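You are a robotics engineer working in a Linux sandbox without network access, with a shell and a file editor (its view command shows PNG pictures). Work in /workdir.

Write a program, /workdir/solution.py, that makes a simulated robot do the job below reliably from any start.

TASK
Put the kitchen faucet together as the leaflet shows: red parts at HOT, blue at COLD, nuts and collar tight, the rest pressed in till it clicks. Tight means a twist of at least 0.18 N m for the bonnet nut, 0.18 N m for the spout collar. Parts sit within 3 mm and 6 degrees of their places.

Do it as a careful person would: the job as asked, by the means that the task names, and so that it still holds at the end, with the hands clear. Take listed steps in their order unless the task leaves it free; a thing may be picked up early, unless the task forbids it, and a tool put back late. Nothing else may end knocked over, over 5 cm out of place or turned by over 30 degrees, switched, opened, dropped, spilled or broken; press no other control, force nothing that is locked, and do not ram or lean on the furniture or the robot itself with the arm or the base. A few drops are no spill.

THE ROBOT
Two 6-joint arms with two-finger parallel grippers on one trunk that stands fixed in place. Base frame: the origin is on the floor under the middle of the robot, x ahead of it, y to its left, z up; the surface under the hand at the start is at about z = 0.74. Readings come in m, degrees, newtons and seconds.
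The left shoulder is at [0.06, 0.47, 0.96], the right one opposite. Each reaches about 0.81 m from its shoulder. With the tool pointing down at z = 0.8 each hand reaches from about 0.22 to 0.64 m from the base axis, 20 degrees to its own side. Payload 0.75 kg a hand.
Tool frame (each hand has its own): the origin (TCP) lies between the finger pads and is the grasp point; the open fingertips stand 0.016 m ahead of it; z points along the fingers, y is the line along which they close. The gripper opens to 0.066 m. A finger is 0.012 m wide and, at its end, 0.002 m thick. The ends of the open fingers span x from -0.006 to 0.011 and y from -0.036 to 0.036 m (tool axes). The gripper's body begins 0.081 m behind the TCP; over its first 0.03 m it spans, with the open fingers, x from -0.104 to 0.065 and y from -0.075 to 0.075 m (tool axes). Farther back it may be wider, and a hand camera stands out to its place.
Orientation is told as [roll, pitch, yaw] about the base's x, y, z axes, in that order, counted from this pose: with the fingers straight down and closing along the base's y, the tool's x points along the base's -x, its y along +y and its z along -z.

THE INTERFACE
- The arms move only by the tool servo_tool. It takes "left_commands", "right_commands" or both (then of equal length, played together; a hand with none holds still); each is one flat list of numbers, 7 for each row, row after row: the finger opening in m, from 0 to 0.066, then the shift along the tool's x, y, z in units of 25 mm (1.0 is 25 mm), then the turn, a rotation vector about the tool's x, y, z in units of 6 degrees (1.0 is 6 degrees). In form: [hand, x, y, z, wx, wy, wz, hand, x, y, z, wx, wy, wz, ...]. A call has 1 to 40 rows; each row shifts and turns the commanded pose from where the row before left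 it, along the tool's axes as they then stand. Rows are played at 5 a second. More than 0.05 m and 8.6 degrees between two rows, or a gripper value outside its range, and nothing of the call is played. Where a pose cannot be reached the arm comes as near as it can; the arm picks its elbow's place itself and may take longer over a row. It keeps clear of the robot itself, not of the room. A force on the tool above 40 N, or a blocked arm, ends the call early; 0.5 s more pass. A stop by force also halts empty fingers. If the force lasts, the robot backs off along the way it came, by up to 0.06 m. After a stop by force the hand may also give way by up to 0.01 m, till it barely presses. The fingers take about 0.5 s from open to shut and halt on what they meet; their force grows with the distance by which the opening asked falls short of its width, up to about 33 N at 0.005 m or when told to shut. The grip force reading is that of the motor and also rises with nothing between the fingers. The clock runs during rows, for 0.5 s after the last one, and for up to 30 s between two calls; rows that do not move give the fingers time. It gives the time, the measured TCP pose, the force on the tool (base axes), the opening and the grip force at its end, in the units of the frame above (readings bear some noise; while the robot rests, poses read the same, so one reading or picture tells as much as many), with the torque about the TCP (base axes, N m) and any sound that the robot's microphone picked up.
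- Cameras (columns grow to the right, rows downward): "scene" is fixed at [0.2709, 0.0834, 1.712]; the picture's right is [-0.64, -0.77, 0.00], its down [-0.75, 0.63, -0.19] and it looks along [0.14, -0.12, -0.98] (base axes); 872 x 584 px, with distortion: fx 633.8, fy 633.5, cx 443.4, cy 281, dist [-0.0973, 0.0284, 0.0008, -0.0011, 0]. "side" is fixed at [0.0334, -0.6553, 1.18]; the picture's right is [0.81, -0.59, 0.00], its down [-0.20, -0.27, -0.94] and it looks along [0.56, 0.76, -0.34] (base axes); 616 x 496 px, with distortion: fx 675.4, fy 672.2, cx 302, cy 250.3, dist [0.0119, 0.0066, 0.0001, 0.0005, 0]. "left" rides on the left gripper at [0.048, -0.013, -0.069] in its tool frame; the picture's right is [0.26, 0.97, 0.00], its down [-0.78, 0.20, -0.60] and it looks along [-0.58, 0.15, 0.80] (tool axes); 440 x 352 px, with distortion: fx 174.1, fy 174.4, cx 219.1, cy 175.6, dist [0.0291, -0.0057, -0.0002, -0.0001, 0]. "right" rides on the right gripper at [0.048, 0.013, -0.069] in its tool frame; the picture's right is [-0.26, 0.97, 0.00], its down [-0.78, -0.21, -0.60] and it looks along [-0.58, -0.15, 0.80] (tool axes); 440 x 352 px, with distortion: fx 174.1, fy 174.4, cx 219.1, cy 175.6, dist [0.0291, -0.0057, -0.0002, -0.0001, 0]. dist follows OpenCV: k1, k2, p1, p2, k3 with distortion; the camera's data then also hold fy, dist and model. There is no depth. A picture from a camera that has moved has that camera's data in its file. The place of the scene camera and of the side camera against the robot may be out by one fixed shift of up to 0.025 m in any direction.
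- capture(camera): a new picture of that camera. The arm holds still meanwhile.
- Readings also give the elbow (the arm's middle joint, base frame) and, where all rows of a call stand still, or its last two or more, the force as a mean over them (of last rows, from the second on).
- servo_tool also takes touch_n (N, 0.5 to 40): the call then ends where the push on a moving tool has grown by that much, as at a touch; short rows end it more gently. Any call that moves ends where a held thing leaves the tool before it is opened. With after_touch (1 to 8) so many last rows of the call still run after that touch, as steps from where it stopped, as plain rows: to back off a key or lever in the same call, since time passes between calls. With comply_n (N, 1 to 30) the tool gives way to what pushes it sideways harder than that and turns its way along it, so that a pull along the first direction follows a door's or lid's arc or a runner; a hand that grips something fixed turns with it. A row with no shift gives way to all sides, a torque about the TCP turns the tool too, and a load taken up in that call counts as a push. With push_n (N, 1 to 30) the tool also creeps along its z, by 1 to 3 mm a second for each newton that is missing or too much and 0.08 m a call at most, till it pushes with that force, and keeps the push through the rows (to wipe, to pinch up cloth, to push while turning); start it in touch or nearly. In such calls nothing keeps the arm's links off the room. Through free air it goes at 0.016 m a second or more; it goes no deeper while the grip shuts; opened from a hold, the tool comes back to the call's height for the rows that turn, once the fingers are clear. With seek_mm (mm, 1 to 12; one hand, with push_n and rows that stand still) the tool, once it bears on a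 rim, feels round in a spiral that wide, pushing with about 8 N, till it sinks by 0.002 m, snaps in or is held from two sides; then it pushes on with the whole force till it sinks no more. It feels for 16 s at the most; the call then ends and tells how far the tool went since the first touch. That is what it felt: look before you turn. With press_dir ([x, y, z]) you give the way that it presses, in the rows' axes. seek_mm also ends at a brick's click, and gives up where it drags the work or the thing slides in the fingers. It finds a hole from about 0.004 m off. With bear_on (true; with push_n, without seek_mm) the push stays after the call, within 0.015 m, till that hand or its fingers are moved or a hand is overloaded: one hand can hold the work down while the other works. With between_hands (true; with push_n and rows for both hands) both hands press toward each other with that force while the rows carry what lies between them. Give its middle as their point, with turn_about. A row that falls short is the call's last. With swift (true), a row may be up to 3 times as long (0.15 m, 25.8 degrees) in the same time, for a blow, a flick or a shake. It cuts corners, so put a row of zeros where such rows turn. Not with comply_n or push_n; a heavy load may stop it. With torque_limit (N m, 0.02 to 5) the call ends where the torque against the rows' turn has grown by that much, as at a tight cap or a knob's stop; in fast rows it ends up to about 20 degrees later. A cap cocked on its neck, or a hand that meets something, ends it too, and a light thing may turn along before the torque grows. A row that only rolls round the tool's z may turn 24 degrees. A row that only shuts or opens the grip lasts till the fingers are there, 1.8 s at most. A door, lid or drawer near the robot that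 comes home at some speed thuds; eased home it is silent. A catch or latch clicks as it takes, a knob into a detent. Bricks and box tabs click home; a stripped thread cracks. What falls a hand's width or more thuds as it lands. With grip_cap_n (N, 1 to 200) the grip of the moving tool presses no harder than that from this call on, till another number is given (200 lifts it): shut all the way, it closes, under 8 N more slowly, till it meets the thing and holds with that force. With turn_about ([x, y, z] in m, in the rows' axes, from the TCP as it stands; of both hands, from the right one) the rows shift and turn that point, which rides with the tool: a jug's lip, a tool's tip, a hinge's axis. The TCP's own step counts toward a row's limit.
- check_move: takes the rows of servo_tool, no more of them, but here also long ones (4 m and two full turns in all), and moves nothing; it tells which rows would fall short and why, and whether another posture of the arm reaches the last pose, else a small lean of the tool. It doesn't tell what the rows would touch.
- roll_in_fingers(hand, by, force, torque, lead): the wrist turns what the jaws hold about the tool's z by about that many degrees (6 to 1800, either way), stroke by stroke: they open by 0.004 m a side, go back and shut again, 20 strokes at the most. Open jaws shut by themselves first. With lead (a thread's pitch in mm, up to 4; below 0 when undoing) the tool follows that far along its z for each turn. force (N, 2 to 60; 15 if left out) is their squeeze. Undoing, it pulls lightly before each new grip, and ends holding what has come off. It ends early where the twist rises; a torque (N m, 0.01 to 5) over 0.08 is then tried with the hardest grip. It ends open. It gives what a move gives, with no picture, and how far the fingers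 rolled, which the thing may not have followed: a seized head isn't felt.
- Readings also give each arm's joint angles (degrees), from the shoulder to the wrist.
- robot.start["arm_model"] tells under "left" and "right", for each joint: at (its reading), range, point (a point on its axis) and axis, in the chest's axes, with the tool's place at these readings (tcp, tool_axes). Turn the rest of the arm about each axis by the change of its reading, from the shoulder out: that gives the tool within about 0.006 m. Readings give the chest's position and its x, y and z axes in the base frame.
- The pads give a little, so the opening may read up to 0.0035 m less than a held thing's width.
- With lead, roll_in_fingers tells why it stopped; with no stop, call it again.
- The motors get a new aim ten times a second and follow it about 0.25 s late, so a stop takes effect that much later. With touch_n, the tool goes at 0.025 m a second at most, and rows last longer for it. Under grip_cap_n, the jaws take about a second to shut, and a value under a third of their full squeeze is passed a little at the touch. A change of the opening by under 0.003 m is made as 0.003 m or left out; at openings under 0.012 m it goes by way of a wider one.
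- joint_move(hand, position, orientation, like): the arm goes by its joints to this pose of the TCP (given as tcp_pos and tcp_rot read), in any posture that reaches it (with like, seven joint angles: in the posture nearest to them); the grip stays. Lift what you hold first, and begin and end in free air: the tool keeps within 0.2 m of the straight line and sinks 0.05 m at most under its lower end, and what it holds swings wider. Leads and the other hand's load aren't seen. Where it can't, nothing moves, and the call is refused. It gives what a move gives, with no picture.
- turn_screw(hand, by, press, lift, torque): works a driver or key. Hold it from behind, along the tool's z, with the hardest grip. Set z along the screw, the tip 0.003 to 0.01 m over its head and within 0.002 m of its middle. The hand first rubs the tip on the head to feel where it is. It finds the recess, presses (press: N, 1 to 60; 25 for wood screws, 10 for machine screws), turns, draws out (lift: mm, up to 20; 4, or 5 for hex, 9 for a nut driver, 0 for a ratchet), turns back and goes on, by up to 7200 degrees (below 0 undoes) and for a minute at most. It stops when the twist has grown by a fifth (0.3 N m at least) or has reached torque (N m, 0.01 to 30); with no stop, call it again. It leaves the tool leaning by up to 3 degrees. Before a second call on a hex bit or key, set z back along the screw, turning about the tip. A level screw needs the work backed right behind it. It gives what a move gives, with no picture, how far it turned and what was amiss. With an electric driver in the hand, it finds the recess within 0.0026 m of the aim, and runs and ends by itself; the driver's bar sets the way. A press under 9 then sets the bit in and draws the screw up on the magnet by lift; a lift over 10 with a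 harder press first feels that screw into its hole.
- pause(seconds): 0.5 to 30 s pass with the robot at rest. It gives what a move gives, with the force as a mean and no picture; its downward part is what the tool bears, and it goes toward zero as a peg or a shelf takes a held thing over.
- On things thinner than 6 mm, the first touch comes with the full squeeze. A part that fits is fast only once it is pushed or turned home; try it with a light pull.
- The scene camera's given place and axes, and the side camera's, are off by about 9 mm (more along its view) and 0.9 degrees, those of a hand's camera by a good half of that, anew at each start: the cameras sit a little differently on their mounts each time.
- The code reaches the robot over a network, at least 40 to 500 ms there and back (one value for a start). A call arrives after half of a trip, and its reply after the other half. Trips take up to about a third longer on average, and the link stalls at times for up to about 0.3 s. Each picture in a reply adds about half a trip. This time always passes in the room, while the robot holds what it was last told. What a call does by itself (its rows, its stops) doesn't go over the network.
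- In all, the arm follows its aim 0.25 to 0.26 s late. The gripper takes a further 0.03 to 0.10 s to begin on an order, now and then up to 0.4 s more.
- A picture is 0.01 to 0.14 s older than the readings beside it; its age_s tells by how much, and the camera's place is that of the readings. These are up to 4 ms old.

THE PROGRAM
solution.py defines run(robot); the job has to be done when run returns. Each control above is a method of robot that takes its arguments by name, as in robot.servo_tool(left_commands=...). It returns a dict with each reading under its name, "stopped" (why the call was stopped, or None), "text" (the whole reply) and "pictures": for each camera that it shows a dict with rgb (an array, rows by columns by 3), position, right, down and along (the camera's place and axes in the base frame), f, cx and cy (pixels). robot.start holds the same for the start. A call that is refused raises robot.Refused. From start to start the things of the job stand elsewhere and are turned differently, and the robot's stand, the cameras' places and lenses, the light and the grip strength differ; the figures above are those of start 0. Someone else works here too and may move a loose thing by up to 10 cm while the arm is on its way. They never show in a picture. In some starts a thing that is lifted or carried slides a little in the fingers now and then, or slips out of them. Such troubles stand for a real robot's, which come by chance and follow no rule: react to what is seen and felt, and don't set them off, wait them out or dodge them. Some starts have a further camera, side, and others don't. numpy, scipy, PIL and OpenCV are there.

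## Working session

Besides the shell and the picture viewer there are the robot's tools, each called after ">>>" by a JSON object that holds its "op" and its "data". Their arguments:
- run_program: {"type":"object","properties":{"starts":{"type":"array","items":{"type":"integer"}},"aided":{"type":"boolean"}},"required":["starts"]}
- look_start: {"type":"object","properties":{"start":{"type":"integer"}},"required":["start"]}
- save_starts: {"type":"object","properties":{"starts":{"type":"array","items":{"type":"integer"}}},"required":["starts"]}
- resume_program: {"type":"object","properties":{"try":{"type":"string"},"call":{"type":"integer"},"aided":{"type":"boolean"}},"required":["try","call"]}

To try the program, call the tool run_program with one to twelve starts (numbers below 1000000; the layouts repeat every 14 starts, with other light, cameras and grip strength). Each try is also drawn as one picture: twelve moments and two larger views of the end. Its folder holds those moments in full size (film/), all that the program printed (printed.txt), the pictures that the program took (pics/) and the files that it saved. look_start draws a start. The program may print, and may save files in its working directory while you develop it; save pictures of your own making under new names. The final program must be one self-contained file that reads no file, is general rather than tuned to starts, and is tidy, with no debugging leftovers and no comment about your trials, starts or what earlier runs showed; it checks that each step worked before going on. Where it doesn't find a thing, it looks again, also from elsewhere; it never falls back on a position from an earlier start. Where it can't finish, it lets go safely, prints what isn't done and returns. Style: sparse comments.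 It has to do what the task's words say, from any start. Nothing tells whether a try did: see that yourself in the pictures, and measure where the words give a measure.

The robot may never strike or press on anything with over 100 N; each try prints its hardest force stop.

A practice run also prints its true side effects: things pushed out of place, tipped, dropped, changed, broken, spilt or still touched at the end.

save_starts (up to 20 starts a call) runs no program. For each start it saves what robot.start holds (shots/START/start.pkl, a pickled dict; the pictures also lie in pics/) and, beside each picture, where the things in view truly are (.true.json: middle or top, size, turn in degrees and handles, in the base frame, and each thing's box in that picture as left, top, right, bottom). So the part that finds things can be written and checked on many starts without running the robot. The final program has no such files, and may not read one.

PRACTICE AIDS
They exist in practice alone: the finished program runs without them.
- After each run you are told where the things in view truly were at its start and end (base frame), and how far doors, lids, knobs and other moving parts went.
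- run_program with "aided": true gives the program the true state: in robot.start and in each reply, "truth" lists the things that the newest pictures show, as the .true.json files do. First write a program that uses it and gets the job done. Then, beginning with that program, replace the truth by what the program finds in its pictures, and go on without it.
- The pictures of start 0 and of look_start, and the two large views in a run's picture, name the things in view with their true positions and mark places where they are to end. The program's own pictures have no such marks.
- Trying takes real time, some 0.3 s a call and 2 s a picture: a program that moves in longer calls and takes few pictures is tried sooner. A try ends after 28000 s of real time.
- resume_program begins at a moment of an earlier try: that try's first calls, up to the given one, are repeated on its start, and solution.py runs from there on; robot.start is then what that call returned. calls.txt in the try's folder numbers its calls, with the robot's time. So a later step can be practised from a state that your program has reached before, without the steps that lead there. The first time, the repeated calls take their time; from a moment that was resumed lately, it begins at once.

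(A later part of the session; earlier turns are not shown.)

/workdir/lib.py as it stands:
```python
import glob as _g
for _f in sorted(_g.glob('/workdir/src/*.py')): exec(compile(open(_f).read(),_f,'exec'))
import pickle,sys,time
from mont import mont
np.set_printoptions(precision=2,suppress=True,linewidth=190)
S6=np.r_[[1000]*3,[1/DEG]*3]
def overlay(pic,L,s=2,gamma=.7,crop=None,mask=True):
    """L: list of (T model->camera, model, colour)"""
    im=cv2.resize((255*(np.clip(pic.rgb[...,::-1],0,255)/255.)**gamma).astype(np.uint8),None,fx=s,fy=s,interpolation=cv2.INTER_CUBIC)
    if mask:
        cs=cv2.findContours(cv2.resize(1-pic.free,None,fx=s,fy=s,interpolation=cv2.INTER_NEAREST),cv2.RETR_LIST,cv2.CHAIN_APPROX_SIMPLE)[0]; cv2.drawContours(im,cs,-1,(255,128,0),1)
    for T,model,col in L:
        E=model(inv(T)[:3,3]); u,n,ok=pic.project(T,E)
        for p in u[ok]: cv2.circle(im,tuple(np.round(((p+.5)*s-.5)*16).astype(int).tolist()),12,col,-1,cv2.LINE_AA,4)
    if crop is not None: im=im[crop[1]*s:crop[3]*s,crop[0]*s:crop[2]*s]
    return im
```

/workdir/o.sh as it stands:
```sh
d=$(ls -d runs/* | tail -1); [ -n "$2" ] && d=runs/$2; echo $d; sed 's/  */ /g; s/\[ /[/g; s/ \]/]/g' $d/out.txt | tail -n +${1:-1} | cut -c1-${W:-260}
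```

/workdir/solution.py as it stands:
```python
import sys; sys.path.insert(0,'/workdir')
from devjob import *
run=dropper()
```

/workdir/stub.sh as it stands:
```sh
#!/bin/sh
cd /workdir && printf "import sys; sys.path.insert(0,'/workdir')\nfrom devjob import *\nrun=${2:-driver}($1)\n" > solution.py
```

```bash
cd /workdir && sed -n 361,700p src/f_job.py; cat devjob.py
```

```text
        return strain

    def relay(self, thing, home, later=()):
        """A plan to stand a thing where it's easier to take, if that's worth it."""
        best, plan = self.effort(thing, thing.T, home, list(later)), None
        for spot in self.room.clearings(thing, home[1]):
            if best < 7:
                break
            there, arm, grasp = self.plan(thing, spot, thing.shape)
            if there + 3 < best:
                T = upright(spot, self.berth(arm, thing, grasp, spot, thing.shape)[1])
                strain = there + 2 + self.effort(thing, T, home, list(later))
                if strain < best:
                    best, plan = strain, (arm, grasp, spot, thing.shape)
        return plan if best < np.inf or later else self.rescue(thing)

    def resting_place(self, arm, thing, grasp):
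        """The strain, the place and the stance for putting a thing down, as upright as the grasp allows."""
        best, grasp = (np.inf, thing.p, thing.shape), squared(thing.shape, grasp)
        for stance in dict.fromkeys([*STANCES.get(thing.shape, []), *BRINKS.get(thing.shape, []), thing.stance]):
            for spot in self.room.clearings(thing, arm.sign * .1)[:4] if 20 * stance.tilt < best[0] else []:
                idle = stance is thing.stance and stance.tilt and norm((spot - thing.p)[:2]) < .03
                strain = 20 * (stance.tilt + idle) + self.berth(arm, thing, grasp, spot, stance)[0]
                best = min(best, (strain, spot, stance), key=first)
        return best

    def best_move(self, thing, options):
        """The strain of the best of some grasps for moving a thing to a free place, and the plan."""
        best = np.inf, None
        for strain, arm, grasp in sorted(options, key=first):
            if strain < best[0]:
                there, *where = self.resting_place(arm, thing, grasp)
                best = min(best, (strain + there, (arm, grasp, *where)), key=first)
        return best

    def righting(self, thing):
        """A plan to lay a toppled thing nearer to upright or, failing that, to turn it to where this is easier."""
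        leans = [lean for lean in span(170, 10) if thing.shape is not HANDLE or abs(abs(lean) - 90) >= 30]
        return self.best_move(thing, [self.grasp(arm, thing, lean * DEG) for arm in self.arms for lean in leans])[1]

    def rescue(self, thing):
        """A plan to get a thing out of a tight spot, by any grip across it with fingers that barely clear it."""
        P, best = apply(thing.T, thing.shape.points), (np.inf, None, None)
        middle, turns = apply(thing.T, thing.shape.height / 2 * UP), [upright(0, a) @ pose(-PAD) for a in span(90, 15) * DEG]
        for thing.pinch in (.024, .03, .038, .048):
            options = []
            for arm, turn, lean in itertools.product(self.arms, span(70, 35) * DEG, np.radians((0, 15, 30, 45))):
                goals = [hand_pose(middle, arm.azimuth(middle) + turn, lean) @ T for T in turns]
                goals = [T for T in goals if .002 < thing.pinch / 2 - abs((P - middle) @ T[:3, 1]).max() < .008]
                if goals:
                    strain, grasp = self.easiest_grasp(arm, thing, goals)
                    options.append((strain, arm, grasp))
            best = min(best, (*self.best_move(thing, sorted(options, key=first)[:4]), thing.pinch), key=first)
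        thing.pinch = best[2]
        return best[1]

    # Handling

    def choose(self, shape, port):
        loose = [t for t in self.room.things if t.shape is shape and t.state == LOOSE]
        if not loose:
            raise Lost(f"no {shape.name} in sight")
        return max(loose, key=lambda t: t.on(port) + t.p[1] * port[1])

    def stage(self, shape, port, later=()):
        """Moves a part across the table till a hand that can fit it can also take it."""
        for _ in range(8):
            thing = self.choose(shape, port)
            thing.pinch = None
            if thing.doubtful:
                self.examine(thing)
            if thing.toppled:
                plan = self.righting(thing) or self.rescue(thing)
            else:
                plan = shape is not SPOUT and self.relay(thing, RECIPES[shape].seat(port), later)
            if not plan:
                break
            arm, grasp, spot, stance = plan
            if self.pick(arm, thing, grasp):
                self.set_down(arm, spot, stance)
        return thing

    def fetch(self, shape, port):
        """Gets a part into a hand. What the spout will bar the way to is moved beforehand."""
        if shape is SPOUT:
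            for step in STEPS[self.done + 1:]:
                self.stage(*step, [Thing(SPOUT, upright(RECIPES[SPOUT].seat(port)))])
        for _ in range(4):
            thing = self.stage(shape, port)
            _, arm, grasp = self.plan(thing, RECIPES[shape].seat(port))
            if not arm:
                raise Lost(f"the {shape.name} is out of reach")
            if self.pick(arm, thing, grasp):
                return arm
        raise Lost(f"couldn't get hold of the {shape.name}")

    def pick(self, arm, thing, grasp):
        """Takes a thing, unless it turns out to stand elsewhere."""
        shape, recipe = thing.shape, RECIPES[thing.shape]
        goal = lambda back=0.: backed(thing.T @ grasp, back)
        self.travel(arm, approach(shape, goal()), thing.opening)
        if not self.locate(arm, thing, True):
            return False
        for back, pace in ((.016, .012), (0, .006)):
            arm.move(goal(back), pace)
            arm.settle(goal(back), within=(.8 if back == 0 else 2) * MM)
            self.locate(arm, thing)
        arm.settle(goal(), within=MM, tries=2)
        with contextlib.suppress(Trouble):
            arm.grip(0, grip_cap_n=7)
        arm.grip(0, grip_cap_n=200)
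        if not thing.fills(arm.width):
            arm.failures.append(goal())
            self.let_go(arm, recipe)
            raise thing.lost()
        arm.thing, arm.held, thing.state = thing, inv(arm.tool) @ thing.T, HELD
        arm.held[1, 3] -= apply(arm.held @ grasp, PAD)[1]
        arm.gripped = arm.held
        self.draw_out(arm, thing)
        start = arm.tool
        for lift in (.02, .04, .062)[:3 if shape is SPOUT else 2]:
            arm.move(raised(start, lift), .008, load=0)
        self.inspect(arm)
        if shape is SPOUT and (arm.tool @ arm.held)[2, 3] < thing.p[2] + .035:
            arm.move(raised(arm.tool, thing.p[2] - (arm.tool @ arm.held)[2, 3]), .008, load=0)
            thing.state = LOOSE
            self.let_go(arm, recipe)
            return False
        return True

    def draw_out(self, arm, thing):
        """Slides a thing that has just been gripped from under the slab's edge."""
        middle = thing.place[:3, 3]
        edge = np.r_[np.clip(middle[:2], *SLAB_BOX[:, :2]), middle[2]]
        if middle[2] < SLAB - .02 and norm(middle - edge) > 0:
            away = (middle - edge) / norm(middle - edge)
            depth = .004 + ((edge - apply(thing.T, thing.shape.points)) @ away).max()
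            if depth > 0:
                arm.move(pose(depth * away + 2 * MM * UP) @ arm.tool, .006, load=0)

    def let_go(self, arm, recipe):
        arm.grip(recipe.opening)
        arm.thing = None
        self.withdraw(arm, .03)

    def set_down(self, arm, spot, stance):
        thing = arm.thing
        if thing.toppled or stance.tilt:
            arm.held = arm.gripped = inv(squared(thing.shape, inv(arm.held)))
        if self.berth(arm, thing, inv(arm.held), spot, stance)[1] is None:
            _, spot, stance = self.resting_place(arm, thing, inv(arm.held))
        yaw = self.berth(arm, thing, inv(arm.held), spot, stance)[1]
        if yaw is None:
            raise Trouble(f"no room to put the {thing.shape.name} down")
        down = Descent(arm, upright(spot, yaw) @ stance.rest)
        self.travel(arm, down.at(.03))
        self.inspect(arm)
        for z in (.008, .002):
            arm.move(down.at(z), .006)
            arm.settle(down.at(z), down.foot)
        down.push(-.002)
        T = arm.tool @ arm.held @ inv(stance.rest)
        thing.state, thing.doubtful, thing.pinch = LOOSE, bool(thing.toppled or thing.pinch or stance.tilt), None
        thing.lay(upright([*T[:2, 3], TABLE], yaw_of(T)), stance)
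        self.let_go(arm, RECIPES[thing.shape])

    def put_aside(self, arm):
        self.set_down(arm, *self.resting_place(arm, arm.thing, inv(arm.held))[1:])

    def release(self, arm, port, home=False):
        """Leaves the held part on a port."""
        thing, T = arm.thing, arm.tool @ arm.held
        thing.lay(upright(port + T[2, 3] * UP, yaw_of(T)), thing.shape)
        thing.state, thing.home = SEATED, home
        self.let_go(arm, RECIPES[thing.shape])
        return thing

    def finish(self, thing, port):
        """Tightens or presses a part that needs it and makes sure, if need be from a second view, that it's home."""
        recipe = RECIPES[thing.shape]
        if recipe.finish == "screw":
            self.screw(thing, port)
        elif recipe.finish == "click" and not thing.home and thing.shape is not SPOUT:
            self.check(self.arm, thing, port)
            thing.home = thing.skew < 4 * DEG and self.tamp(thing, port)
        arm, rises = self.arm, []
        for back in (0, .03, .06):
            if back:
                self.go(arm, pose([-back / 2, 0, back / 2]) @ arm.tool)
            rise = self.check(arm, thing, port)
            if rise is not None and rise < .0028 and thing.skew < 6 * DEG and (thing.home or recipe.finish != "click"):
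                thing.T, thing.state = upright(recipe.seat(port), thing.yaw), FITTED
                return
            rises += [] if rise is None else [rise]
        if not rises:
            raise thing.lost()
        thing.state = SEATED if recipe.finish == "screw" else LOOSE
        raise Trouble(f"the {thing.shape.name} isn't home")

    def insert(self, arm, port):
        """Seats the held part on a port, and tells whether it could also be pressed home."""
        shape, recipe = arm.thing.shape, RECIPES[arm.thing.shape]
        strain, yaw = self.berth(arm, arm.thing, inv(arm.held), recipe.seat(port))
        if strain == np.inf:
            self.put_aside(arm)
            raise Trouble(f"the {shape.name} sits askew in the fingers")
        mouth, watcher = upright(port + PORT_TOP * UP, yaw), self.other(arm) if shape is SPOUT else None
        self.travel(arm, Descent(arm, mouth).at(self.room.top(port) - PORT_TOP + .018))
        if watcher:
            self.go(watcher, station(watcher, *WATCH), OPEN)
        for attempt in range(4):
            down = Descent(arm, mouth)
            self.align(down, recipe.hover, watcher)
            arm.sounds.clear()
            if all(down.enter(rim, recipe.rest) for rim in recipe.rims):
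                down.push(recipe.rest)
                if watcher:
                    self.align(down, recipe.rest, watcher)
                if not len(recipe.rims) and not down.press(recipe, 8):
                    down.nestle()
                home = down.press(recipe, recipe.force)
                if home or not recipe.holds(arm.width) or attempt and down.level < recipe.rest + MM:
                    return home
            down.push(down.level)
            down.push(recipe.hover + .003)
        if shape in STANCES:
            thing = arm.thing
            self.put_aside(arm)
            thing.doubtful = True
        raise Trouble(f"the {shape.name} won't go in")

    def tamp(self, thing, port):
        """Presses a seated part home with the fingertips, which stand as they did when they let it go."""
        arm, recipe = self.arm, RECIPES[thing.shape]
        up, tips = arm.held[:3, 2], finger_section(0, 1, 0) * [1, 0, 1]
        arm.held = pose(tips[(tips @ up).argmin()] - thing.shape.height * up, arm.held[:3, :3])
        down = Descent(arm, upright(port + PORT_TOP * UP, thing.yaw))
        self.travel(arm, down.at(recipe.rest + .015), .008)
        self.look(arm)
        arm.move(down.at(recipe.rest + .004), .004)
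        arm.settle(down.at(recipe.rest + .004), down.foot)
        arm.sounds.clear()
        home = down.press(recipe, 36)
        down.push(recipe.rest + .005)
        self.let_go(arm, recipe)
        return home

    def align(self, down, z, watcher):
        arm = down.arm
        for i in range(4):
            self.inspect(arm, watcher)
            miss = arm.miss(down.at(z), down.foot)
            if i and norm(miss[:2]) < (.5 + .3 * i) * MM and abs(miss[2]) < 2 * MM and norm(miss[3:]) < 1.5 * DEG:
                return
            if norm(miss[:3]) > 4 * MM or norm(miss[3:]) > 3 * DEG:
                arm.move(down.at(z), .005)
            arm.settle(down.at(z), down.foot, .5 * MM)

    def strokes(self, thing, port):
        """The arm, the lean and the azimuths for the longest easy stroke round a port."""
        recipe, options = RECIPES[thing.shape], []
        home, body = pose(recipe.seat(port)), gripper_points(recipe.opening)
        for arm, lean in itertools.product(self.arms, recipe.leans):
            azimuths = arm.azimuth(port) + np.arange(60, -61, -10) * DEG
            grasps = [home @ recipe.grasp(a, lean) for a in azimuths]
            strains = np.array([self.room.strain(arm, [T, backed(T, .03)], body, thing) for T in grasps])
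            for i, j in itertools.combinations(range(len(azimuths)), 2):
                if j > i + 1:
                    stroke = np.linspace(azimuths[i], azimuths[j], (j - i + 3) // 2)
                    options.append((strains[i:j + 1].max() ** 1.5 + 20 / (j - i), arm, lean, stroke))
        strain, *best = min(options, key=first)
        if strain == np.inf:
            raise Trouble(f"no room to turn the {thing.shape.name}")
        return best

    def screw(self, thing, port):
        """Turns a nut down stroke by stroke, till it has twice held out against the grip."""
        recipe = RECIPES[thing.shape]
        arm, lean, azimuths = self.strokes(thing, port)
        at = lambda azimuth: pose(thing.p) @ recipe.grasp(azimuth, lean)
        steps = lambda a, b: np.linspace(a, b, 2 + int(abs(b - a) / (7.5 * DEG)))[1:]
        arc = lambda a, b: [q for q in (arm.inverse(at(x)) for x in steps(a, b)) if q is not None]
        self.arm, turned, tight, twists = arm, 0., 0, []
        thing.T = upright(port + np.clip(thing.p[2], PORT_TOP + recipe.home, PORT_TOP + recipe.rest) * UP)
        self.travel(arm, backed(at(azimuths[0]), .03), recipe.opening)
        arm.move(at(azimuths[0]), .01)
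        self.look(arm)
        while tight < 2:
            if turned > 2000 * DEG:
                raise Trouble(f"the {thing.shape.name} doesn't get tight")
            arm.settle(at(azimuths[0]), within=1.2 * MM, tries=2)
            arm.grip(0, grip_cap_n=21 if turned < 1300 * DEG else 200)
            if not recipe.holds(arm.width):
                arm.grip(recipe.opening)
                self.withdraw(arm)
                if self.check(arm, thing, port) is None:
< truncated lines 297-390 >
...ark('locate',(th.shape,th.T))
    log('  locate',G['reg'],f'q {f.quality:.2f} s {f.support:.0f} alt',f1([10*g.quality for g in G['fits'] if norm(g.T-f.T)>.004 and g.quality>.25]),'d',f1((untwist(inv(T0)@th.T)*S6)[[0,1,5]]),tru(th.shape,th.p))
import lib
def fit_upright_logged(*a):
    f=_fu(*a); G.setdefault('fits',[]).append(f); return f
lib.__dict__['fit_upright']=fit_upright_logged
hook(Job,'locate',a_loc,b_loc)
def a_insp(f,h0,job,a,w=None):
    T=a.tool@a.held; f=G['last_fit']
    for P in G['pics'][-1-bool(w):]: P['tag']='inspect'; P['L'].append((shname(BARE_SPOUT if a.thing.shape is SPOUT else a.thing.shape),T))
    log('  inspect'+'-SLID'*bool(norm((inv(G['g0'])@a.gripped)[:2,2:])>1e-6),G['reg'],f'q {f.quality:.2f} s {f.support:.0f} d',f1((np.r_[apply(a.held,RECIPES[a.thing.shape].grip*UP)-apply(h0,RECIPES[a.thing.shape].grip*UP),logm(a.held[:3,:3]@h0[:3,:3].T)])*S6),f'w {a.width*1000:.1f}',partstate(a),tru(a.thing.shape,T[:3,3]))
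hook(Job,'inspect',a_insp,lambda job,a,w=None:(G.__setitem__('g0',a.gripped),a.held)[1])
hook(Arm,'seek',lambda r,c,a:log('   SEEK',str(G['rb'].log[-2][-1]['stopped'])[30:70],state(a),partstate(a),a.sounds))
def a_find(path,t0,rm):
    if len(rm.nodes)>2 or not path: log('  way',rm.arm.side[0],len(path),'rows',len(rm.nodes),'nodes',len(rm.edges),'edges',f'{time.process_time()-t0:.1f}s','toll',f'{rm.toll(path).max():.1f}' if path else '-')
hook(Roadmap,'find',a_find,lambda rm:time.process_time())
_search=search
def search_logged(*a,**k):
    G['last_fit']=f=_search(*a,**k); return f
lib.__dict__['search']=search_logged
def a_check(r,c,job,a,th,port): mark('check',(th.shape,th.T)); log('  CHECK',th.shape.name,G['reg'],f'rise {(r if r is not None else np.nan)*1000:.1f} q {G["last_fit"].quality:.2f} yaw {yawof(th.T):.1f}',tru(th.shape,port+UP*(PORT_TOP+RECIPES[th.shape].home)))
hook(Job,'check',a_check)
def b_pick(job,a,th,g):
    T=th.T@g; log(' pick',a.side,th.shape.name,f1(th.p*1000),f'az {np.degrees(np.arctan2(-T[1,1]*0-T[0,1],T[1,1])):.0f} lean {np.degrees(np.arccos(-T[2,2])):.0f} strain {job.room.strain(a,[T],gripper_points(RECIPES[th.shape].opening),th):.1f}')
hook(Job,'pick',None,b_pick)
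hook(Arm,'jump',None,lambda a,q:log('   STOP',str(a.reply['stopped'])[:110],a.reply.get('heard') or '') if a.reply.get('stopped') and 'sank' not in str(a.reply['stopped']) else None)
hook(Job,'set_down',lambda r,c,job,a,s,st:log(' set down'),lambda job,a,s,st:log(' set_down',f1(s*1000),'tilt',round(st.tilt/DEG)))
hook(Job,'berth',lambda r,c,*a,**k:G.__setitem__('berth',r))
hook(Job,'strokes',lambda r,c,*a:log('  strokes',r[0].side,np.degrees(r[1]).round(),np.degrees(r[2][[0,-1]]).round()))
lib.__dict__['print']=lambda *a:log('TROUBLE',*[str(x)[:200] for x in a]) if G['rb'] else print(*a)
def a_follow(r,c,a,path,load=None,tip=None,**k):
    if load is not None and a.thing and norm((a.tool@a.held)[:2,3]*[1,0])<.01 and abs((a.tool@a.held)[1,3])<.12: log(f'   push {norm(a.load):.0f}',state(a),partstate(a),a.reply.get('heard') or '')
    elif load is not None and not a.thing and a.opening==0: G.setdefault('mz',[]).append(f"{a.torque[2]*100:.0f}"+(a.reply.get('heard') or '')); G['last']=state(a)
    elif G.get('mz'): log('   stroke',' '.join(G.pop('mz')),G['last'])
    elif a.reply.get('heard'): log('   heard',a.reply['heard'])
hook(Arm,'follow',a_follow)
hook(Arm,'follow',lambda r,c,a,path,load=None,tip=None,**k:G.setdefault('moves',[]).append(dict(n=G['rb'].n,side=a.side,q0=c[0],aim0=c[1],goal=path[-1],prev=path[-2] if len(path)>1 else c[0],rows=len(path),aim=a.aim,q=a.q,rub=a.rub,heft=a.heft(a.q),load=load is not None,held=a.thing.shape.name if a.thing else '',w=a.width)),lambda a,*x,**k:(a.q,a.aim))
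hook(Arm,'grip',lambda r,c,a,o,**k:log('  grip',state(a),a.squeeze,a.reply.get('heard') or '') if o==0 and k.get('grip_cap_n')==200 else None)
def a_stock(r,c,room,pics):
    job=G['job']; rb=G['rb']
    log('stock',len(pics),'pics:',', '.join(f"{t.shape.name} {f1(t.p*1000)}"+(f" TILT {tiltof(t.T):.0f}" if t.toppled else '') for t in room.things if t.state!=FITTED))
    if G['B'] is not None and rb.truth:
        seen={(t['name'],tuple(t['centre'][:2])):t for l in rb.log[-36:] for t in l[-1].get('truth') or []}
        log('TRUTH',', '.join(f"{t['name']} {f1(apply(G['B'],t['centre'])*1000)} t{t['tilt']}" for t in seen.values() if t['name'] in NAMES))
        G['stocks']=G.get('stocks',0)+1
        if G['stocks']>G.get('most',8): G['stocks']=0; raise DevStop('dev: enough surveys')
    if G['B'] is None and rb.truth:
        B=true_base(job.arms); seen={(t['name'],tuple(t['centre'][:2])):t for l in rb.log[-40:] for t in l[-1].get('truth') or []}; P=[];Q=[]
        for t in seen.values():
            sh=NAMES.get(t['name'])
            for th in room.things:
                if th.shape is sh and isinstance(sh,Part) and sh is not SPOUT and norm((apply(B,t['centre'])-th.p)[:2])<.02: P.append(t['centre'][:2]); Q.append(th.p[:2])
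        P,Q=np.array(P),np.array(Q); z=lambda X:(X-X.mean(0))@[1,1j]; ang=np.angle((z(Q)*z(P).conj()).sum()); R=expm(UP*ang); G['B']=pose(np.r_[Q.mean(0),0]-R@np.r_[P.mean(0),0],R); log('B',f1(G['B'][:3,3]*1000),np.degrees(ang).round(1))
hook(Room,'take_stock',a_stock)
def save(name):
    job=G['job']; rb=G['rb']
    P(open(f'ck_{name}.pkl','wb')).dump((rb.n,[{k:v for k,v in a.__dict__.items() if k!='robot'} for a in job.arms],dict(room=job.room,done=job.done,B=G['B'],rest={k:v for k,v in job.__dict__.items() if k not in('arms','room','done','arm','faults','robot')})))
def b_build(job,shape,port): G['stocks']=0; save(job.done); log('STEP',job.done,shape.name,f'cpu {time.process_time():.0f}')
def load(path,rb):
    arms,ex=restore(path,rb); job=Job.__new__(Job); job.__dict__.update(ex.get('rest',{})); job.arm=None; job.robot=rb; job.arms,job.room,job.done=arms,ex['room'],ex['done']; G['B']=ex['B']
    job.faults=(Trouble,getattr(rb,'Refused',Trouble)); job.__dict__.setdefault('surveys',1); job.room.__dict__.setdefault('missed',[]); job.room.__dict__.setdefault('bare',0*CELLS)
    for a in arms:
        a.__dict__.setdefault('failures',[])
        if isinstance(a.sightings,list): a.sightings={tuple(q):(s,w) for q,s,w in a.sightings}
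    for t in job.room.things: t.__dict__.setdefault('state',FITTED if t.__dict__.get('fitted') else LOOSE); t.__dict__.setdefault('home',False); t.__dict__.setdefault('doubtful',False); t.__dict__.setdefault('stance',t.shape); t.__dict__.setdefault('toppled',False); t.__dict__.setdefault('pinch',None)
    return job
def final():
    rb=G['rb']
    if not rb.truth: return
    T={}
    for c in('scene','left','right'):
        for t in rb.capture(camera=c).get('truth') or []: T[t['name'],tuple(t['centre'])]=t
    rb.truth=list(T.values()); bad=[]
    for sh,port in STEPS:
        s=tru(sh,port+UP*(PORT_TOP+RECIPES[sh].home)); say('FINAL',sh.name,s)
def dump():
    pickle.dump(G.pop('moves',[]),open('moves.pkl','wb')); pickle.dump(G['pics'],open('pics.pkl','wb')); pickle.dump([(n,name,{a:b for a,b in k.items() if not a.endswith('commands')},r) for n,name,k,r in G['rb'].log],open('log.pkl','wb'))
def driver(ck=None,upto=len(STEPS),only=None,prep=None,most=8):
    G['most']=most
    def run(robot):
        rb=Proxy(robot); LOG[0]=None; G.update(rb=rb,B=None,pics=[]); t0=time.process_time()
        try:
            if ck:
                job=G['job']=load(ck,rb)
                for a in job.arms: a.read(robot.start) if a.side+'_tcp_pos' in robot.start else None
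            else:
                job=G['job']=Job(rb); job.begin()
            try:
                for i in range(job.done,upto):
                    if prep: prep(job,i)
                    if only is None or i in only: b_build(job,*STEPS[i]); job.persist(STEPS[i][0].name,job.build,*STEPS[i])
                    job.done+=1
                save(job.done)
            except (Trouble,robot.Refused,DevStop) as t: log('GAVE UP',t); print('GAVE UP',t)
            job.leave(); final(); log('END done',job.done,f'cpu {time.process_time()-t0:.0f}'); print('done',job.done)
        except Exception: say(traceback.format_exc()); print(traceback.format_exc()[-500:])
        finally: dump()
    return run
def picture(run,d):
    f=d['file']; j=json.load(open(f+'.json')); j=j.get('camera',j); j['rgb']=np.array(Image.open(f+'.png').convert('RGB')); p=Picture(j); p.T=d['T']
    for h in gripper_hulls(d['w']): p.cover(apply(inv(d['eye']),h))
    return p

def pictures(run):
    import glob
    D=pickle.load(open(f'/workdir/runs/{run}/pics.pkl','rb'))
    F=sorted((f[:-5] for f in glob.glob(f'/workdir/runs/{run}/pics/*.json') if f.endswith(('left.json','right.json')) and not os.path.basename(f).startswith('000')),key=lambda f:int(os.path.basename(f).split('_')[0]))
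    if not glob.glob(f'/workdir/runs/{run}/pics/000*'): F=next(F[k:] for k in (0,1,2) if all(f.endswith(d['side']) for d,f in zip(D,F[k:])))
    for d,f in zip(D,F): d['file']=f; assert f.endswith(d['side']),(d['n'],f)
    return D

def shift(job,shape,spot,k=0):
    th=[t for t in job.room.things if t.shape is shape and t.state==LOOSE][k]; spot=np.array([*spot,TABLE])
    s,arm,grasp=job.plan(th,spot,shape); log('DEV shift',shape.name,s)
    if arm and job.pick(arm,th,grasp): job.set_down(arm,spot,shape)
hook(Job,'tamp',lambda r,c,job,th,port:log('  tamped',r),lambda job,th,port:log(' TAMP'))
hook(Descent,'push',lambda r,c,d,z,force=0:None if d.arm.thing else log(f'   tamp {force}',state(d.arm),f'level {d.level*1000:.1f}',d.arm.sounds))
hook(Job,'overhead',lambda r,c,job:(G.setdefault('scenes',[]).append((G['rb'].n,r.T if r else None)),None if r else log('  no overhead')))
def a_exam(r,c,job,th):
    for P in G['pics'][c:]: P['tag']='examine'; P['L'].append((shname(th.stance),th.T@inv(th.stance.rest)))
    log('  EXAMINE',th.shape.name,len(G['pics'])-c,'views -> stance',round(th.stance.tilt/DEG),'tilt',round(tiltof(th.T)),f1(th.p*1000),tru(th.shape,th.p))
hook(Job,'examine',a_exam,lambda job,th:len(G['pics']))

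def revive(ck,shape,prep=None,upto=len(STEPS)):
    """Goes on from a moment of an unaided try, with the calibration of an aided one."""
    def p(job,i):
        if not G.get('revived'):
            G['revived']=1
            for a in job.arms: a.opening=a.width if a.width>.01 else .04; a.jump(a.q)
            if shape: next(t for t in job.room.things if t.shape is shape and t.state==LOOSE).state=LOST
            if prep: prep(job)
    G['revived']=0
    return driver(ck,upto,prep=p,most=4)

def seated_handle(job):
    a=job.arms[1]; th=next(t for t in job.room.things if t.shape is HANDLE and t.state==LOOSE); r=RECIPES[HANDLE]
    th.lay(upright(COLD+(PORT_TOP+r.rest)*UP),HANDLE); th.state,th.home=SEATED,False; job.arm=a
    a.held=inv(backed(a.tool,-.03))@th.T
def by_start(cases):
    def run(robot):
        p=np.array(robot.start['pictures']['scene']['position']) if 'scene' in robot.start.get('pictures',{}) else None
        key=open('/workdir/case.txt').read().split()
        open('/workdir/case.txt','w').write(' '.join(key[1:]))
        cases[key[0]]()(robot)
    return run

_servo=Arm.servo
def servo_drop(a,numbers,**o):
    n=len(numbers)//7
    if a.thing is None or G.get('fuse') is None or o: return _servo(a,numbers,**o)
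    if G['fuse']>=n-1: G['fuse']-=n-1; return _servo(a,numbers,**o)
    k,G['fuse']=G['fuse'],None; rows=np.reshape(numbers,(-1,7))[:k+3].copy(); rows[k:,0]=min(a.width+.006,OPEN)
    rows=np.r_[rows,[[rows[-1,0],0,0,0,0,0,0]]*2]
    _servo(a,rows.ravel().tolist()); r=dict(_servo(a,[0.]*21)); r['stopped']='dev drop'; a.reply=r
    G['dropped']=f1((a.tool@a.held)[:3,3]*1000); G['arming']=None; G['dropcall']=G['rb'].n; return r
Arm.servo=servo_drop
_pick=Job.pick
def pick_drop(job,a,th,g):
    if G.get('arming') is th.shape: G['fuse']=G['fuse0']
    try: return _pick(job,a,th,g)
    finally:
        if G.get('dropped'): G['arming']=None
Job.pick=pick_drop
_back=Job.back_out
def back_save(job,a):
    _back(job,a)
    if G.get('dropcall') and a is job.arms[1]: G.pop('dropcall'); save(f'd{job.done}'); log('SAVED',f'ck_d{job.done}.pkl call',G['rb'].n)
Job.back_out=back_save
def carry(job,shape,port):
    for arm in job.arms:
        if arm.thing and (arm.thing.shape is not shape or arm.thing.toppled or arm.thing.pinch): job.put_aside(arm)
    arm=next((a for a in job.arms if a.thing),None) or job.fetch(shape,port); r=RECIPES[shape]
    strain,yaw=job.berth(arm,arm.thing,inv(arm.held),r.seat(port))
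    if strain==np.inf: job.put_aside(arm); raise Trouble('askew')
    if G.get('dropped'): job.inspect(arm); T=arm.tool@arm.held; log('HELD',tru(shape,T[:3,3]),'est tilt',round(tiltof(T)))
    else: job.travel(arm,Descent(arm,upright(port+PORT_TOP*UP,yaw)).at(r.hover+.018)); G['fuse']=None
    job.put_aside(arm)
def where(shape):
    out=set()
    for l in G['rb'].log[G['mark']:G['mark']+45]:
        for t in l[-1].get('truth') or []:
            if NAMES.get(t['name']) is shape: out.add(f"{f1(np.round(apply(G['B'],t['centre'])*1000))}t{t['tilt']}".replace('.0',''))
    return ' '.join(sorted(out)[:3])
def dropper(steps=(0,1,2,3,4,7,9,10),ck=None,span=(6,30),real=False,seed=0):
    def run(robot):
        rb=Proxy(robot); LOG[0]=None; G.update(rb=rb,B=None,pics=[],most=4,dropped=None,arming=None,fuse=None)
        rnd=np.random.default_rng(seed+int(abs(np.sum(robot.start['left_joint angles']))*1000))
        try:
            if ck:
                job=G['job']=load(ck,rb)
                for a in job.arms: a.read(robot.start) if a.side+'_tcp_pos' in robot.start else None
            else: job=G['job']=Job(rb); job.begin()
            for j,i in enumerate(steps):
                shape,port=STEPS[i]; job.done=i; t0=rb.time; G['stocks']=0; log('STEP',i,shape.name)
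                G.update(arming=shape,fuse0=int(rnd.integers(*span)),dropped=None,fuse=None)
                if ck and j==0: G.update(arming=None,dropped='(before)')
                troubles=[]; n0=len(rb.log)
                try: job.persist(shape.name,job.build if real else lambda *a:carry(job,*a),shape,port); res='OK'
                except (Trouble,robot.Refused,DevStop) as t: res='FAIL '+str(t)[:40]
                G['mark']=next((k+3 for k in range(n0,len(rb.log)) if rb.log[k][2].get('left_commands',rb.log[k][2].get('right_commands'))==[0.]*21 and k>n0+12),n0)
                line=f"{i} {shape.name} fuse {G['fuse0']} at {G['dropped']} -> {res} {rb.time-t0:.0f}s"; log('RESULT',line); print(line)
                if res!='OK':
                    if real: break
                    G.update(arming=None,fuse=None); job.leave()
                    for t in job.room.things:
                        if t.shape is shape and t.state==LOST: t.state=LOOSE
                    if sum(t.shape is shape for t in job.room.things)<STOCK[shape]: STOCK[shape]-=1
            job.leave(); log('END')
        except Exception: say(traceback.format_exc()); print(traceback.format_exc()[-500:])
        finally: dump(); STOCK.update(STOCK0)
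    return run
STOCK0=dict(STOCK)
```

```bash
cd /workdir && sed -n 650,700p src/f_job.py; sed -n 1,50p devjob.py | cut -c1-260; cat t117.py t109.py t115.py | cut -c1-220
```

```text
                raise Trouble(f"the {thing.shape.name} doesn't get tight")
            arm.settle(at(azimuths[0]), within=1.2 * MM, tries=2)
            arm.grip(0, grip_cap_n=21 if turned < 1300 * DEG else 200)
            if not recipe.holds(arm.width):
                arm.grip(recipe.opening)
                self.withdraw(arm)
                if self.check(arm, thing, port) is None:
                    raise thing.lost()
                raise Trouble(f"the fingers missed the {thing.shape.name}")
            for a, b in zip(azimuths, azimuths[1:]):
                arm.follow(arc(a, b), load=-3 * UP * (turned < 200 * DEG))
                twists.append(arm.torque[2])
                turned += a - b
                tight += int(np.clip((twists[-1] - np.clip(np.median(twists), .08, .2)) / TIGHT, 0, 2))
                thing.T[2, 3] = max(thing.p[2] - PITCH * (a - b), PORT_TOP + recipe.home)
                if tight >= 2:
                    break
            arm.follow(arc(a, b)[-1:], load=0, opening=recipe.opening, rest=3)
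            if tight < 2:
                arm.follow(arc(b, azimuths[0]))
        self.withdraw(arm, .03)

    def leave(self):
        """Puts down what a hand still holds and takes the hands clear."""
        for arm in self.arms * 3:
            try:
                if arm.thing:
                    self.put_aside(arm)
                self.park(arm)
            except self.faults as trouble:
                print(trouble)
                with contextlib.suppress(*self.faults):
                    self.back_out(arm)


def run(robot):
    job = Job(robot)
    try:
        job.begin()
        for step in STEPS:
            job.persist(step[0].name, job.build, *step)
            job.done += 1
    except job.faults as trouble:
        print(trouble)
    job.leave()
    left = [shape.name for shape, _ in STEPS[job.done:]]
    print("Not fitted: " + ", ".join(left) if left else "The faucet is together.")
from dev import *
import json,functools
from PIL import Image
NAMES={'red valve cartridge':RED_CARTRIDGE,'blue valve cartridge':BLUE_CARTRIDGE,'red index button':RED_BUTTON,'blue index button':BLUE_BUTTON,'bonnet nut':NUT,'spout collar':COLLAR,'cross handle':HANDLE,'spout bushing':BUSHING,'spout board':SPOUT_BOARD,'cartr
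class DevStop(Exception): pass
G=dict(job=None,rb=None,B=None,pics=[],depth=0)
def true_base(arms):
    l,r=[apply(pose(a.errors[:3])@a.base,a.points[1]) for a in arms]; d=l-r
    return upright((l+r)/2*[1,1,0],np.arctan2(d[1],d[0])-np.pi/2)@pose([-.06,0,0])
def f1(x): return '['+' '.join(f'{v:.1f}' for v in np.ravel(x))+']'
def yawof(T): return np.degrees(logm(T[:3,:3])[2])
def tiltof(T): return np.degrees(np.arccos(np.clip(T[2,2],-1,1)))
def tru(shape,p):
    rb=G['rb']; B=G['B'] if G['B'] is not None else true_base(G['job'].arms)
    c=[t for t in rb.truth or [] if NAMES.get(t['name']) is shape]
    if not c: return ''
    pos=lambda t:apply(B@upright([*t['centre'][:2],t['foot_top_z'][0]],(t['yaw']+90)*DEG),[.0565*(shape is SPOUT),0,0])
    if c[0]['tilt']>20 and len(c)==1: return f"| true centre {f1(apply(B,c[0]['centre'])*1000)} tilt {c[0]['tilt']}"
    t=min(c,key=lambda t:norm(pos(t)-p))
    return f"| true-est {f1((pos(t)-p)*1000)} yaw {t['yaw']+90:.0f} tilt {t['tilt']}"
def log(*a): rb=G['rb']; say(rb.n,f't{rb.time:.0f}',*a)
def state(a): return f"{a.side[0]} F{f1(a.force)} Mz {a.torque[2]:.2f} w {a.width*1000:.1f}"
def partstate(a):
    T=a.tool@a.held; port=min((HOT,MIDDLE,COLD),key=lambda c:norm((T[:3,3]-c)[:2]))+PORT_TOP*UP
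    return f"foot{f1((T[:3,3]-port)*1000)} tilt{f1(np.degrees(T[:2,2]))}"+(f" yaw {yawof(T):.1f}" if a.thing.shape.period else '')
def hook(cls,name,after=None,before=None):
    f=getattr(cls,name)
    @functools.wraps(f)
    def g(*a,**k):
        if G['rb'] is None: return f(*a,**k)
        c=before(*a,**k) if before else None
        r=f(*a,**k)
        if after: after(r,c,*a,**k)
        return r
    setattr(cls,name,g)
_read=Arm.read
def read_more(a,reply):
    _read(a,reply); get=lambda n:np.array(reply[f"{a.side}_{n}"],float)
    a.squeeze=float(get("gripper_force")); a.force=a.base[:3,:3]@get("mean force" if f"{a.side}_mean force" in reply else "force"); a.reply=reply
Arm.read=read_more
def note(pic,L):
    if G['pics']: G['pics'][-1]['L']+=L
def a_look(pic,c,a): G['pics'].append(dict(n=G['rb'].n,side=a.side,T=pic.T,eye=a.eye,w=a.width,L=[],tag='',q=a.q,held=a.held if a.thing else None)); 
hook(Arm,'look',a_look)
def a_reg(ok,T0,a,pic,model=None):
    P=next(P for P in G['pics'][::-1] if P['q'] is pic.q or (P['q']==pic.q).all()); P['T']=pic.T; P['ok']=ok; G['reg']='reg'+(f1((untwist(inv(T0)@pic.T)*S6)[:3]) if ok else '-')
hook(Arm,'register',a_reg,lambda a,pic,model=None:pic.T)
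def shname(s): return next(k for k,v in SHAPES.items() if v is s)
def mark(tag,*L):
    P=G['pics'][-1]; P['tag']=tag; P['L']+=[(shname(s),T) for s,T in L]
from t108 import *
import glob
rnd=np.random.default_rng(int(sys.argv[1])); names=sys.argv[2].split(','); N=int(sys.argv[3])
runs=sorted(glob.glob('runs/046_start*'))
for nm in names:
  shape=SHAPES[nm]; step=next(i for i,s in enumerate(STEPS) if s[0] is shape)
  for st in STANCES[shape][1:]:
    for rep in range(N):
        run=rnd.choice(runs); job=load(f'{run}/ck_{step}.pkl',RB()); room=job.room
        th=job.choose(*STEPS[step]); p0=th.p.copy()
        while 1:
            p=np.r_[p0[:2]+rnd.normal(0,.05,2),0]; p[2]=room.floor(p); T=upright(p,rnd.uniform(0,6.28)); P_=apply(T@st.rest,shape.points)
            if room.gaps(P_+.001*UP,th).min()>0 and (p[:2]>BENCH[0]).all() and (p[:2]<BENCH[1]).all(): break
        th.lay(T,st); out=[]; t0=time.process_time()
        for k in range(6):
            th.pinch=None; how='R'
            if th.toppled:
                plan=job.righting(th)
                if not plan: plan,how=job.rescue(th),'P'
            else: out.append('up' if job.plan(th,RECIPES[shape].seat(STEPS[step][1]))[1] or job.relay(th,RECIPES[shape].seat(STEPS[step][1])) else 'UP-STUCK'); break
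            if not plan: out.append('STUCK'); break
            arm,grasp,spot,s2=plan; yaw=job.berth(arm,th,squared(shape,grasp) ,spot,s2)[1]; out.append(f'{how}{s2.tilt/DEG:.0f}')
            if s2 in BRINKS[shape] or s2 in LEANINGS[shape]: s2=max((s for s in STANCES[shape] if s.tilt<=s2.tilt),key=lambda s:s.tilt)
            th.lay(upright(spot,yaw),s2)
        print(nm,round(st.tilt/DEG),f1(p*1000).replace('.0',''),' '.join(out),f'{time.process_time()-t0:.0f}s',flush=True)
from t108 import *
for run,ck,shape,c in (('048_start206','ck_1.pkl',RED_CARTRIDGE,[-.0894,.2529,.771]),('049_start205','ck_3.pkl',COLLAR,[-.0844,-.0269,.76])):
    job,D=setup(run,ck); room=job.room; th=next(t for t in room.things if t.shape is shape)
    tours=[d for d in D if not d['tag']]; g=[d for d in D if d['tag']=='examine'][:3] if shape is COLLAR else tours[64:67]
    best=room.likeliest([picture(run,d) for d in g],th,np.array(c[:2])); th.lay(best[0].T,best[1]); t0=time.process_time()
    plan=job.righting(th); print(run,f'{time.process_time()-t0:.0f}s')
    if plan:
        arm,grasp,spot,st=plan; T=th.T@grasp
        print(arm.side,'z',T[:3,2],'y',T[:3,1],'part lean',np.degrees(np.arccos(-grasp[2,2])).round(),'to',spot,st.tilt/DEG,'strain',room.strain(arm,[T],gripper_points(th.opening),th))
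from t113 import *
cases={'220':(327,1209),'221':(865,),'222':(306,675),'223':(724,)}
for k in sys.argv[1].split(','):
    run='053_start'+k; S=surveys(run)
    for s in S:
        if s['n'] not in cases[k]: continue
        job,shape=setup2(run,s,S); room=job.room; pics=[picture(run,d) for d in s['pics']]; t0=time.process_time()
        P(open(f'runs/{run}/ck_e{s["step"]}.pkl','wb')).dump((lambda n,ds,ex:(n,ds,{**ex,'room':room}))(*U(open(f'runs/{run}/ck_d{s["step"]}.pkl','rb')).load()))
        ok=room.take_stock(pics); t1=time.process_time()
        th=next(t for t in room.things if t.shape is shape and t.doubtful); print(k,s['n'],shape.name,ok,f1(th.place[:3,3]*1000),round(tiltof(th.T)),f'{t1-t0:.0f}s')
        for f in (job.righting,job.rescue):
            t0=time.process_time(); plan=f(th)
            if plan:
                arm,grasp,spot,st=plan; T=th.T@grasp
                print('   ',f.__name__,arm.side,'z',T[:3,2],'y',T[:3,1],'pinch',th.pinch,'to',spot,round(st.tilt/DEG),f'strain {room.strain(arm,[T],gripper_points(th.opening),th):.1f}',f'{time.process_time()-t0:.0f}s',fl
            else: print('   ',f.__name__,'none',f'{time.process_time()-t0:.0f}s')
```

```bash
cd /workdir && ls runs/053_start22*/ck_e* && grep -h "SAVED" runs/053_start220/out.txt runs/053_start222/out.txt runs/053_start221/out.txt runs/053_start223/out.txt | head -40; ./stub.sh "steps=(1,),ck='/workdir/runs/053_start222/ck_e1.pkl'" dropper; cat solution.py; cat dev.py | cut -c1-200
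```

```text
runs/053_start220/ck_e1.pkl
runs/053_start220/ck_e10.pkl
runs/053_start221/ck_e10.pkl
runs/053_start222/ck_e1.pkl
runs/053_start222/ck_e9.pkl
runs/053_start223/ck_e7.pkl
59 t148 SAVED ck_d0.pkl call 59
157 t443 SAVED ck_d0.pkl call 157
294 t857 SAVED ck_d1.pkl call 294
483 t1453 SAVED ck_d2.pkl call 483
538 t1551 SAVED ck_d3.pkl call 538
597 t1725 SAVED ck_d3.pkl call 597
724 t2035 SAVED ck_d4.pkl call 724
783 t2199 SAVED ck_d4.pkl call 783
867 t2400 SAVED ck_d7.pkl call 867
923 t2557 SAVED ck_d7.pkl call 923
1031 t2811 SAVED ck_d9.pkl call 1031
1176 t3172 SAVED ck_d10.pkl call 1176
55 t145 SAVED ck_d0.pkl call 55
273 t853 SAVED ck_d1.pkl call 273
486 t1517 SAVED ck_d2.pkl call 486
525 t1579 SAVED ck_d2.pkl call 525
642 t1770 SAVED ck_d9.pkl call 642
873 t2494 SAVED ck_d10.pkl call 873
937 t2680 SAVED ck_d10.pkl call 937
56 t143 SAVED ck_d0.pkl call 56
112 t307 SAVED ck_d0.pkl call 112
264 t638 SAVED ck_d1.pkl call 264
321 t798 SAVED ck_d1.pkl call 321
438 t1060 SAVED ck_d2.pkl call 438
489 t1192 SAVED ck_d2.pkl call 489
659 t1545 SAVED ck_d7.pkl call 659
720 t1693 SAVED ck_d7.pkl call 720
776 t1788 SAVED ck_d10.pkl call 776
832 t1944 SAVED ck_d10.pkl call 832
61 t142 SAVED ck_d0.pkl call 61
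278 t776 SAVED ck_d1.pkl call 278
338 t933 SAVED ck_d1.pkl call 338
455 t1191 SAVED ck_d2.pkl call 455
693 t1826 SAVED ck_d7.pkl call 693
925 t2473 SAVED ck_d10.pkl call 925
990 t2632 SAVED ck_d10.pkl call 990
import sys; sys.path.insert(0,'/workdir')
from devjob import *
run=dropper(steps=(1,),ck='/workdir/runs/053_start222/ck_e1.pkl')
from lib import *
import os,traceback
class Proxy:
    def __init__(s,robot): s._r=robot; s.start=robot.start; s.Refused=robot.Refused; s.n=0; s.log=[]; s.truth=robot.start.get('truth'); s.time=0
    def __getattr__(s,name):
        def f(**k):
            s.n+=1
            r=getattr(s._r,name)(**k)
            if r.get('truth'): s.truth=r['truth']
            s.time=r.get('time',s.time)
            s.log.append((s.n,name,k,{a:b for a,b in r.items() if a not in('pictures',)}))
            return r
        return f
LOG=[None]
def say(*a):
    if LOG[0] is None: LOG[0]=open('out.txt','w')
    print(*a,file=LOG[0],flush=True)
def extras(r): return {k:str(v)[:110] for k,v in r.items() if not k.startswith(('left_','right_','chest','text','truth','pictures','time','stops so','stopped in')) and 'joints allow' not in k and v is
def show(a,tag='',goal=None):
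    T=a.tool; say(a.robot.n,f't{a.robot.time:.0f}',tag,a.side[0],'p',(T[:3,3]*1000).round(1) if goal is None else (a.miss(goal)*S6).round(1),'F',a.force.round(1),'M',a.torque.round(2),'w',round(a.widt
SHAPES={k:v for k,v in globals().items() if isinstance(v,(Part,Board))}
SHAPES.update({f'{k}{s.tilt/DEG:.0f}'+'b'*(i==2 and v is HANDLE):s for k,v in list(SHAPES.items()) for i,s in enumerate(STANCES.get(v,[])) if s is not v})
SHAPES.update({f'{k}{n}{i}':s for k,v in list(SHAPES.items()) for n,D in (('L',LEANINGS),('B',BRINKS)) for i,s in enumerate(D.get(v,[]))})
SHAPES['HELD_SPOUT']=BARE_SPOUT
class P(pickle.Pickler):
    def persistent_id(s,o): return next((k for k,v in SHAPES.items() if v is o),None)
class U(pickle.Unpickler):
    def persistent_load(s,k): return SHAPES[k]
    def find_class(s,m,n):
        if n in('Proxy','Robot') or m=='__main__': return type('Stub',(),{})
        return super().find_class(m,n)
def checkpoint(name,arms,**extra):
    rb=arms[0].robot
    P(open(f'ck_{name}.pkl','wb')).dump((rb.n,[{k:v for k,v in a.__dict__.items() if k!='robot'} for a in arms],extra)); say('CHECKPOINT',name,rb.n)
def restore(path,rb):
    n,ds,extra=U(open(path,'rb')).load(); rb.n=n; arms=[]
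    for d in ds: a=Arm.__new__(Arm); a.__dict__.update(d); a.robot=rb; arms.append(a); a.__dict__.setdefault('load',np.zeros(6))
    return arms,extra
SHOTS=[]
def keep(pic,a,tag,**k): SHOTS.append(dict(tag=tag,side=a.side if a else None,pic=slim(pic),tool=a.tool if a else None,eye=a.eye if a else None,w=a.width if a else None,truth=a.robot.truth if a else N
def slim(pic): d=dict(pic.__dict__); d.pop('known',0); d['rgb']=d['rgb'].astype(np.float16); d['free']=d['free'].copy(); return d
def fat(d): p=Picture.__new__(Picture); p.__dict__.update(d); p.rgb=p.rgb.astype(np.float32); return p
def shots(run):
    S=pickle.load(open(f'/workdir/runs/{run}/shots.pkl','rb'))
    for s in S: s['pic']=fat(s['pic'])
    return S
def harness(f):
    def run(robot):
        rb=Proxy(robot); LOG[0]=None; SHOTS.clear()
        try: f(rb)
        except Exception: say(traceback.format_exc()); print(traceback.format_exc()[-600:])
        finally: pickle.dump(SHOTS,open('shots.pkl','wb')); pickle.dump(rb.log,open('log.pkl','wb'))
    return run
```

>>> {"op": "resume_program", "data": {"try": "053_start222", "call": 273, "aided": true}}

```text
start 222: the program ran to its end; ended at 1483 s after 194 calls; force stops 0; side effects: none; picture: runs/054_start222/film.png
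truly, at the start (base frame, m): red valve cartridge middle [0.406, 0.237, 0.772], turned -94.0 degrees; blue valve cartridge middle [0.461, 0.233, 0.772], turned -94.0 degrees; spout bushing middle [0.438, -0.242, 0.778], turned -85.0 degrees; bonnet nut middle [0.408, 0.13, 0.749], turned -92.0 degrees; bonnet nut middle [0.308, 0.009, 0.749], turned -58.0 degrees; cross handle middle [0.332, -0.085, 0.756], turned -102.0 degrees; cross handle middle [0.358, -0.189, 0.756], turned -73.0 degrees; red index button middle [0.511, 0.229, 0.76], turned -94.0 degrees; blue index button middle [0.556, 0.226, 0.76], turned -94.0 degrees; spout collar middle [0.409, -0.024, 0.752], turned -101.0 degrees; gooseneck spout middle [0.529, -0.2, 0.852], turned -85.0 degrees; cartridge board middle [0.478, 0.232, 0.749], turned -94.0 degrees; spout board middle [0.512, -0.219, 0.762], turned -85.0 degrees; faucet leaflet middle [0.727, 0.092, 0.873], turned -85.0 degrees
truly, at the end (base frame, m): red valve cartridge middle [0.391, 0.239, 0.771], turned -102.0 degrees; blue valve cartridge middle [0.46, 0.234, 0.772], turned -94.0 degrees; spout bushing middle [0.291, -0.208, 0.752], turned -25.0 degrees; bonnet nut middle [0.408, 0.13, 0.749], turned -92.0 degrees; bonnet nut middle [0.308, 0.009, 0.749], turned -58.0 degrees; cross handle middle [0.332, -0.084, 0.756], turned -101.0 degrees; cross handle middle [0.358, -0.189, 0.756], turned -73.0 degrees; red index button middle [0.51, 0.23, 0.76], turned -94.0 degrees; blue index button middle [0.555, 0.227, 0.76], turned -94.0 degrees; spout collar middle [0.409, -0.024, 0.752], turned -101.0 degrees; gooseneck spout middle [0.529, -0.199, 0.852], turned -85.0 degrees; cartridge board middle [0.477, 0.233, 0.749], turned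 -94.0 degrees; spout board middle [0.512, -0.219, 0.762], turned -85.0 degrees
1 red cartridge fuse 28 at (before) -> FAIL dev: enough surveys 1448s
```

```bash
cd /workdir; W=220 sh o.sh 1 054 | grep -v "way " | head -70
```

```text
runs/054sed: can't read runs/054/out.txt: No such file or directory
```

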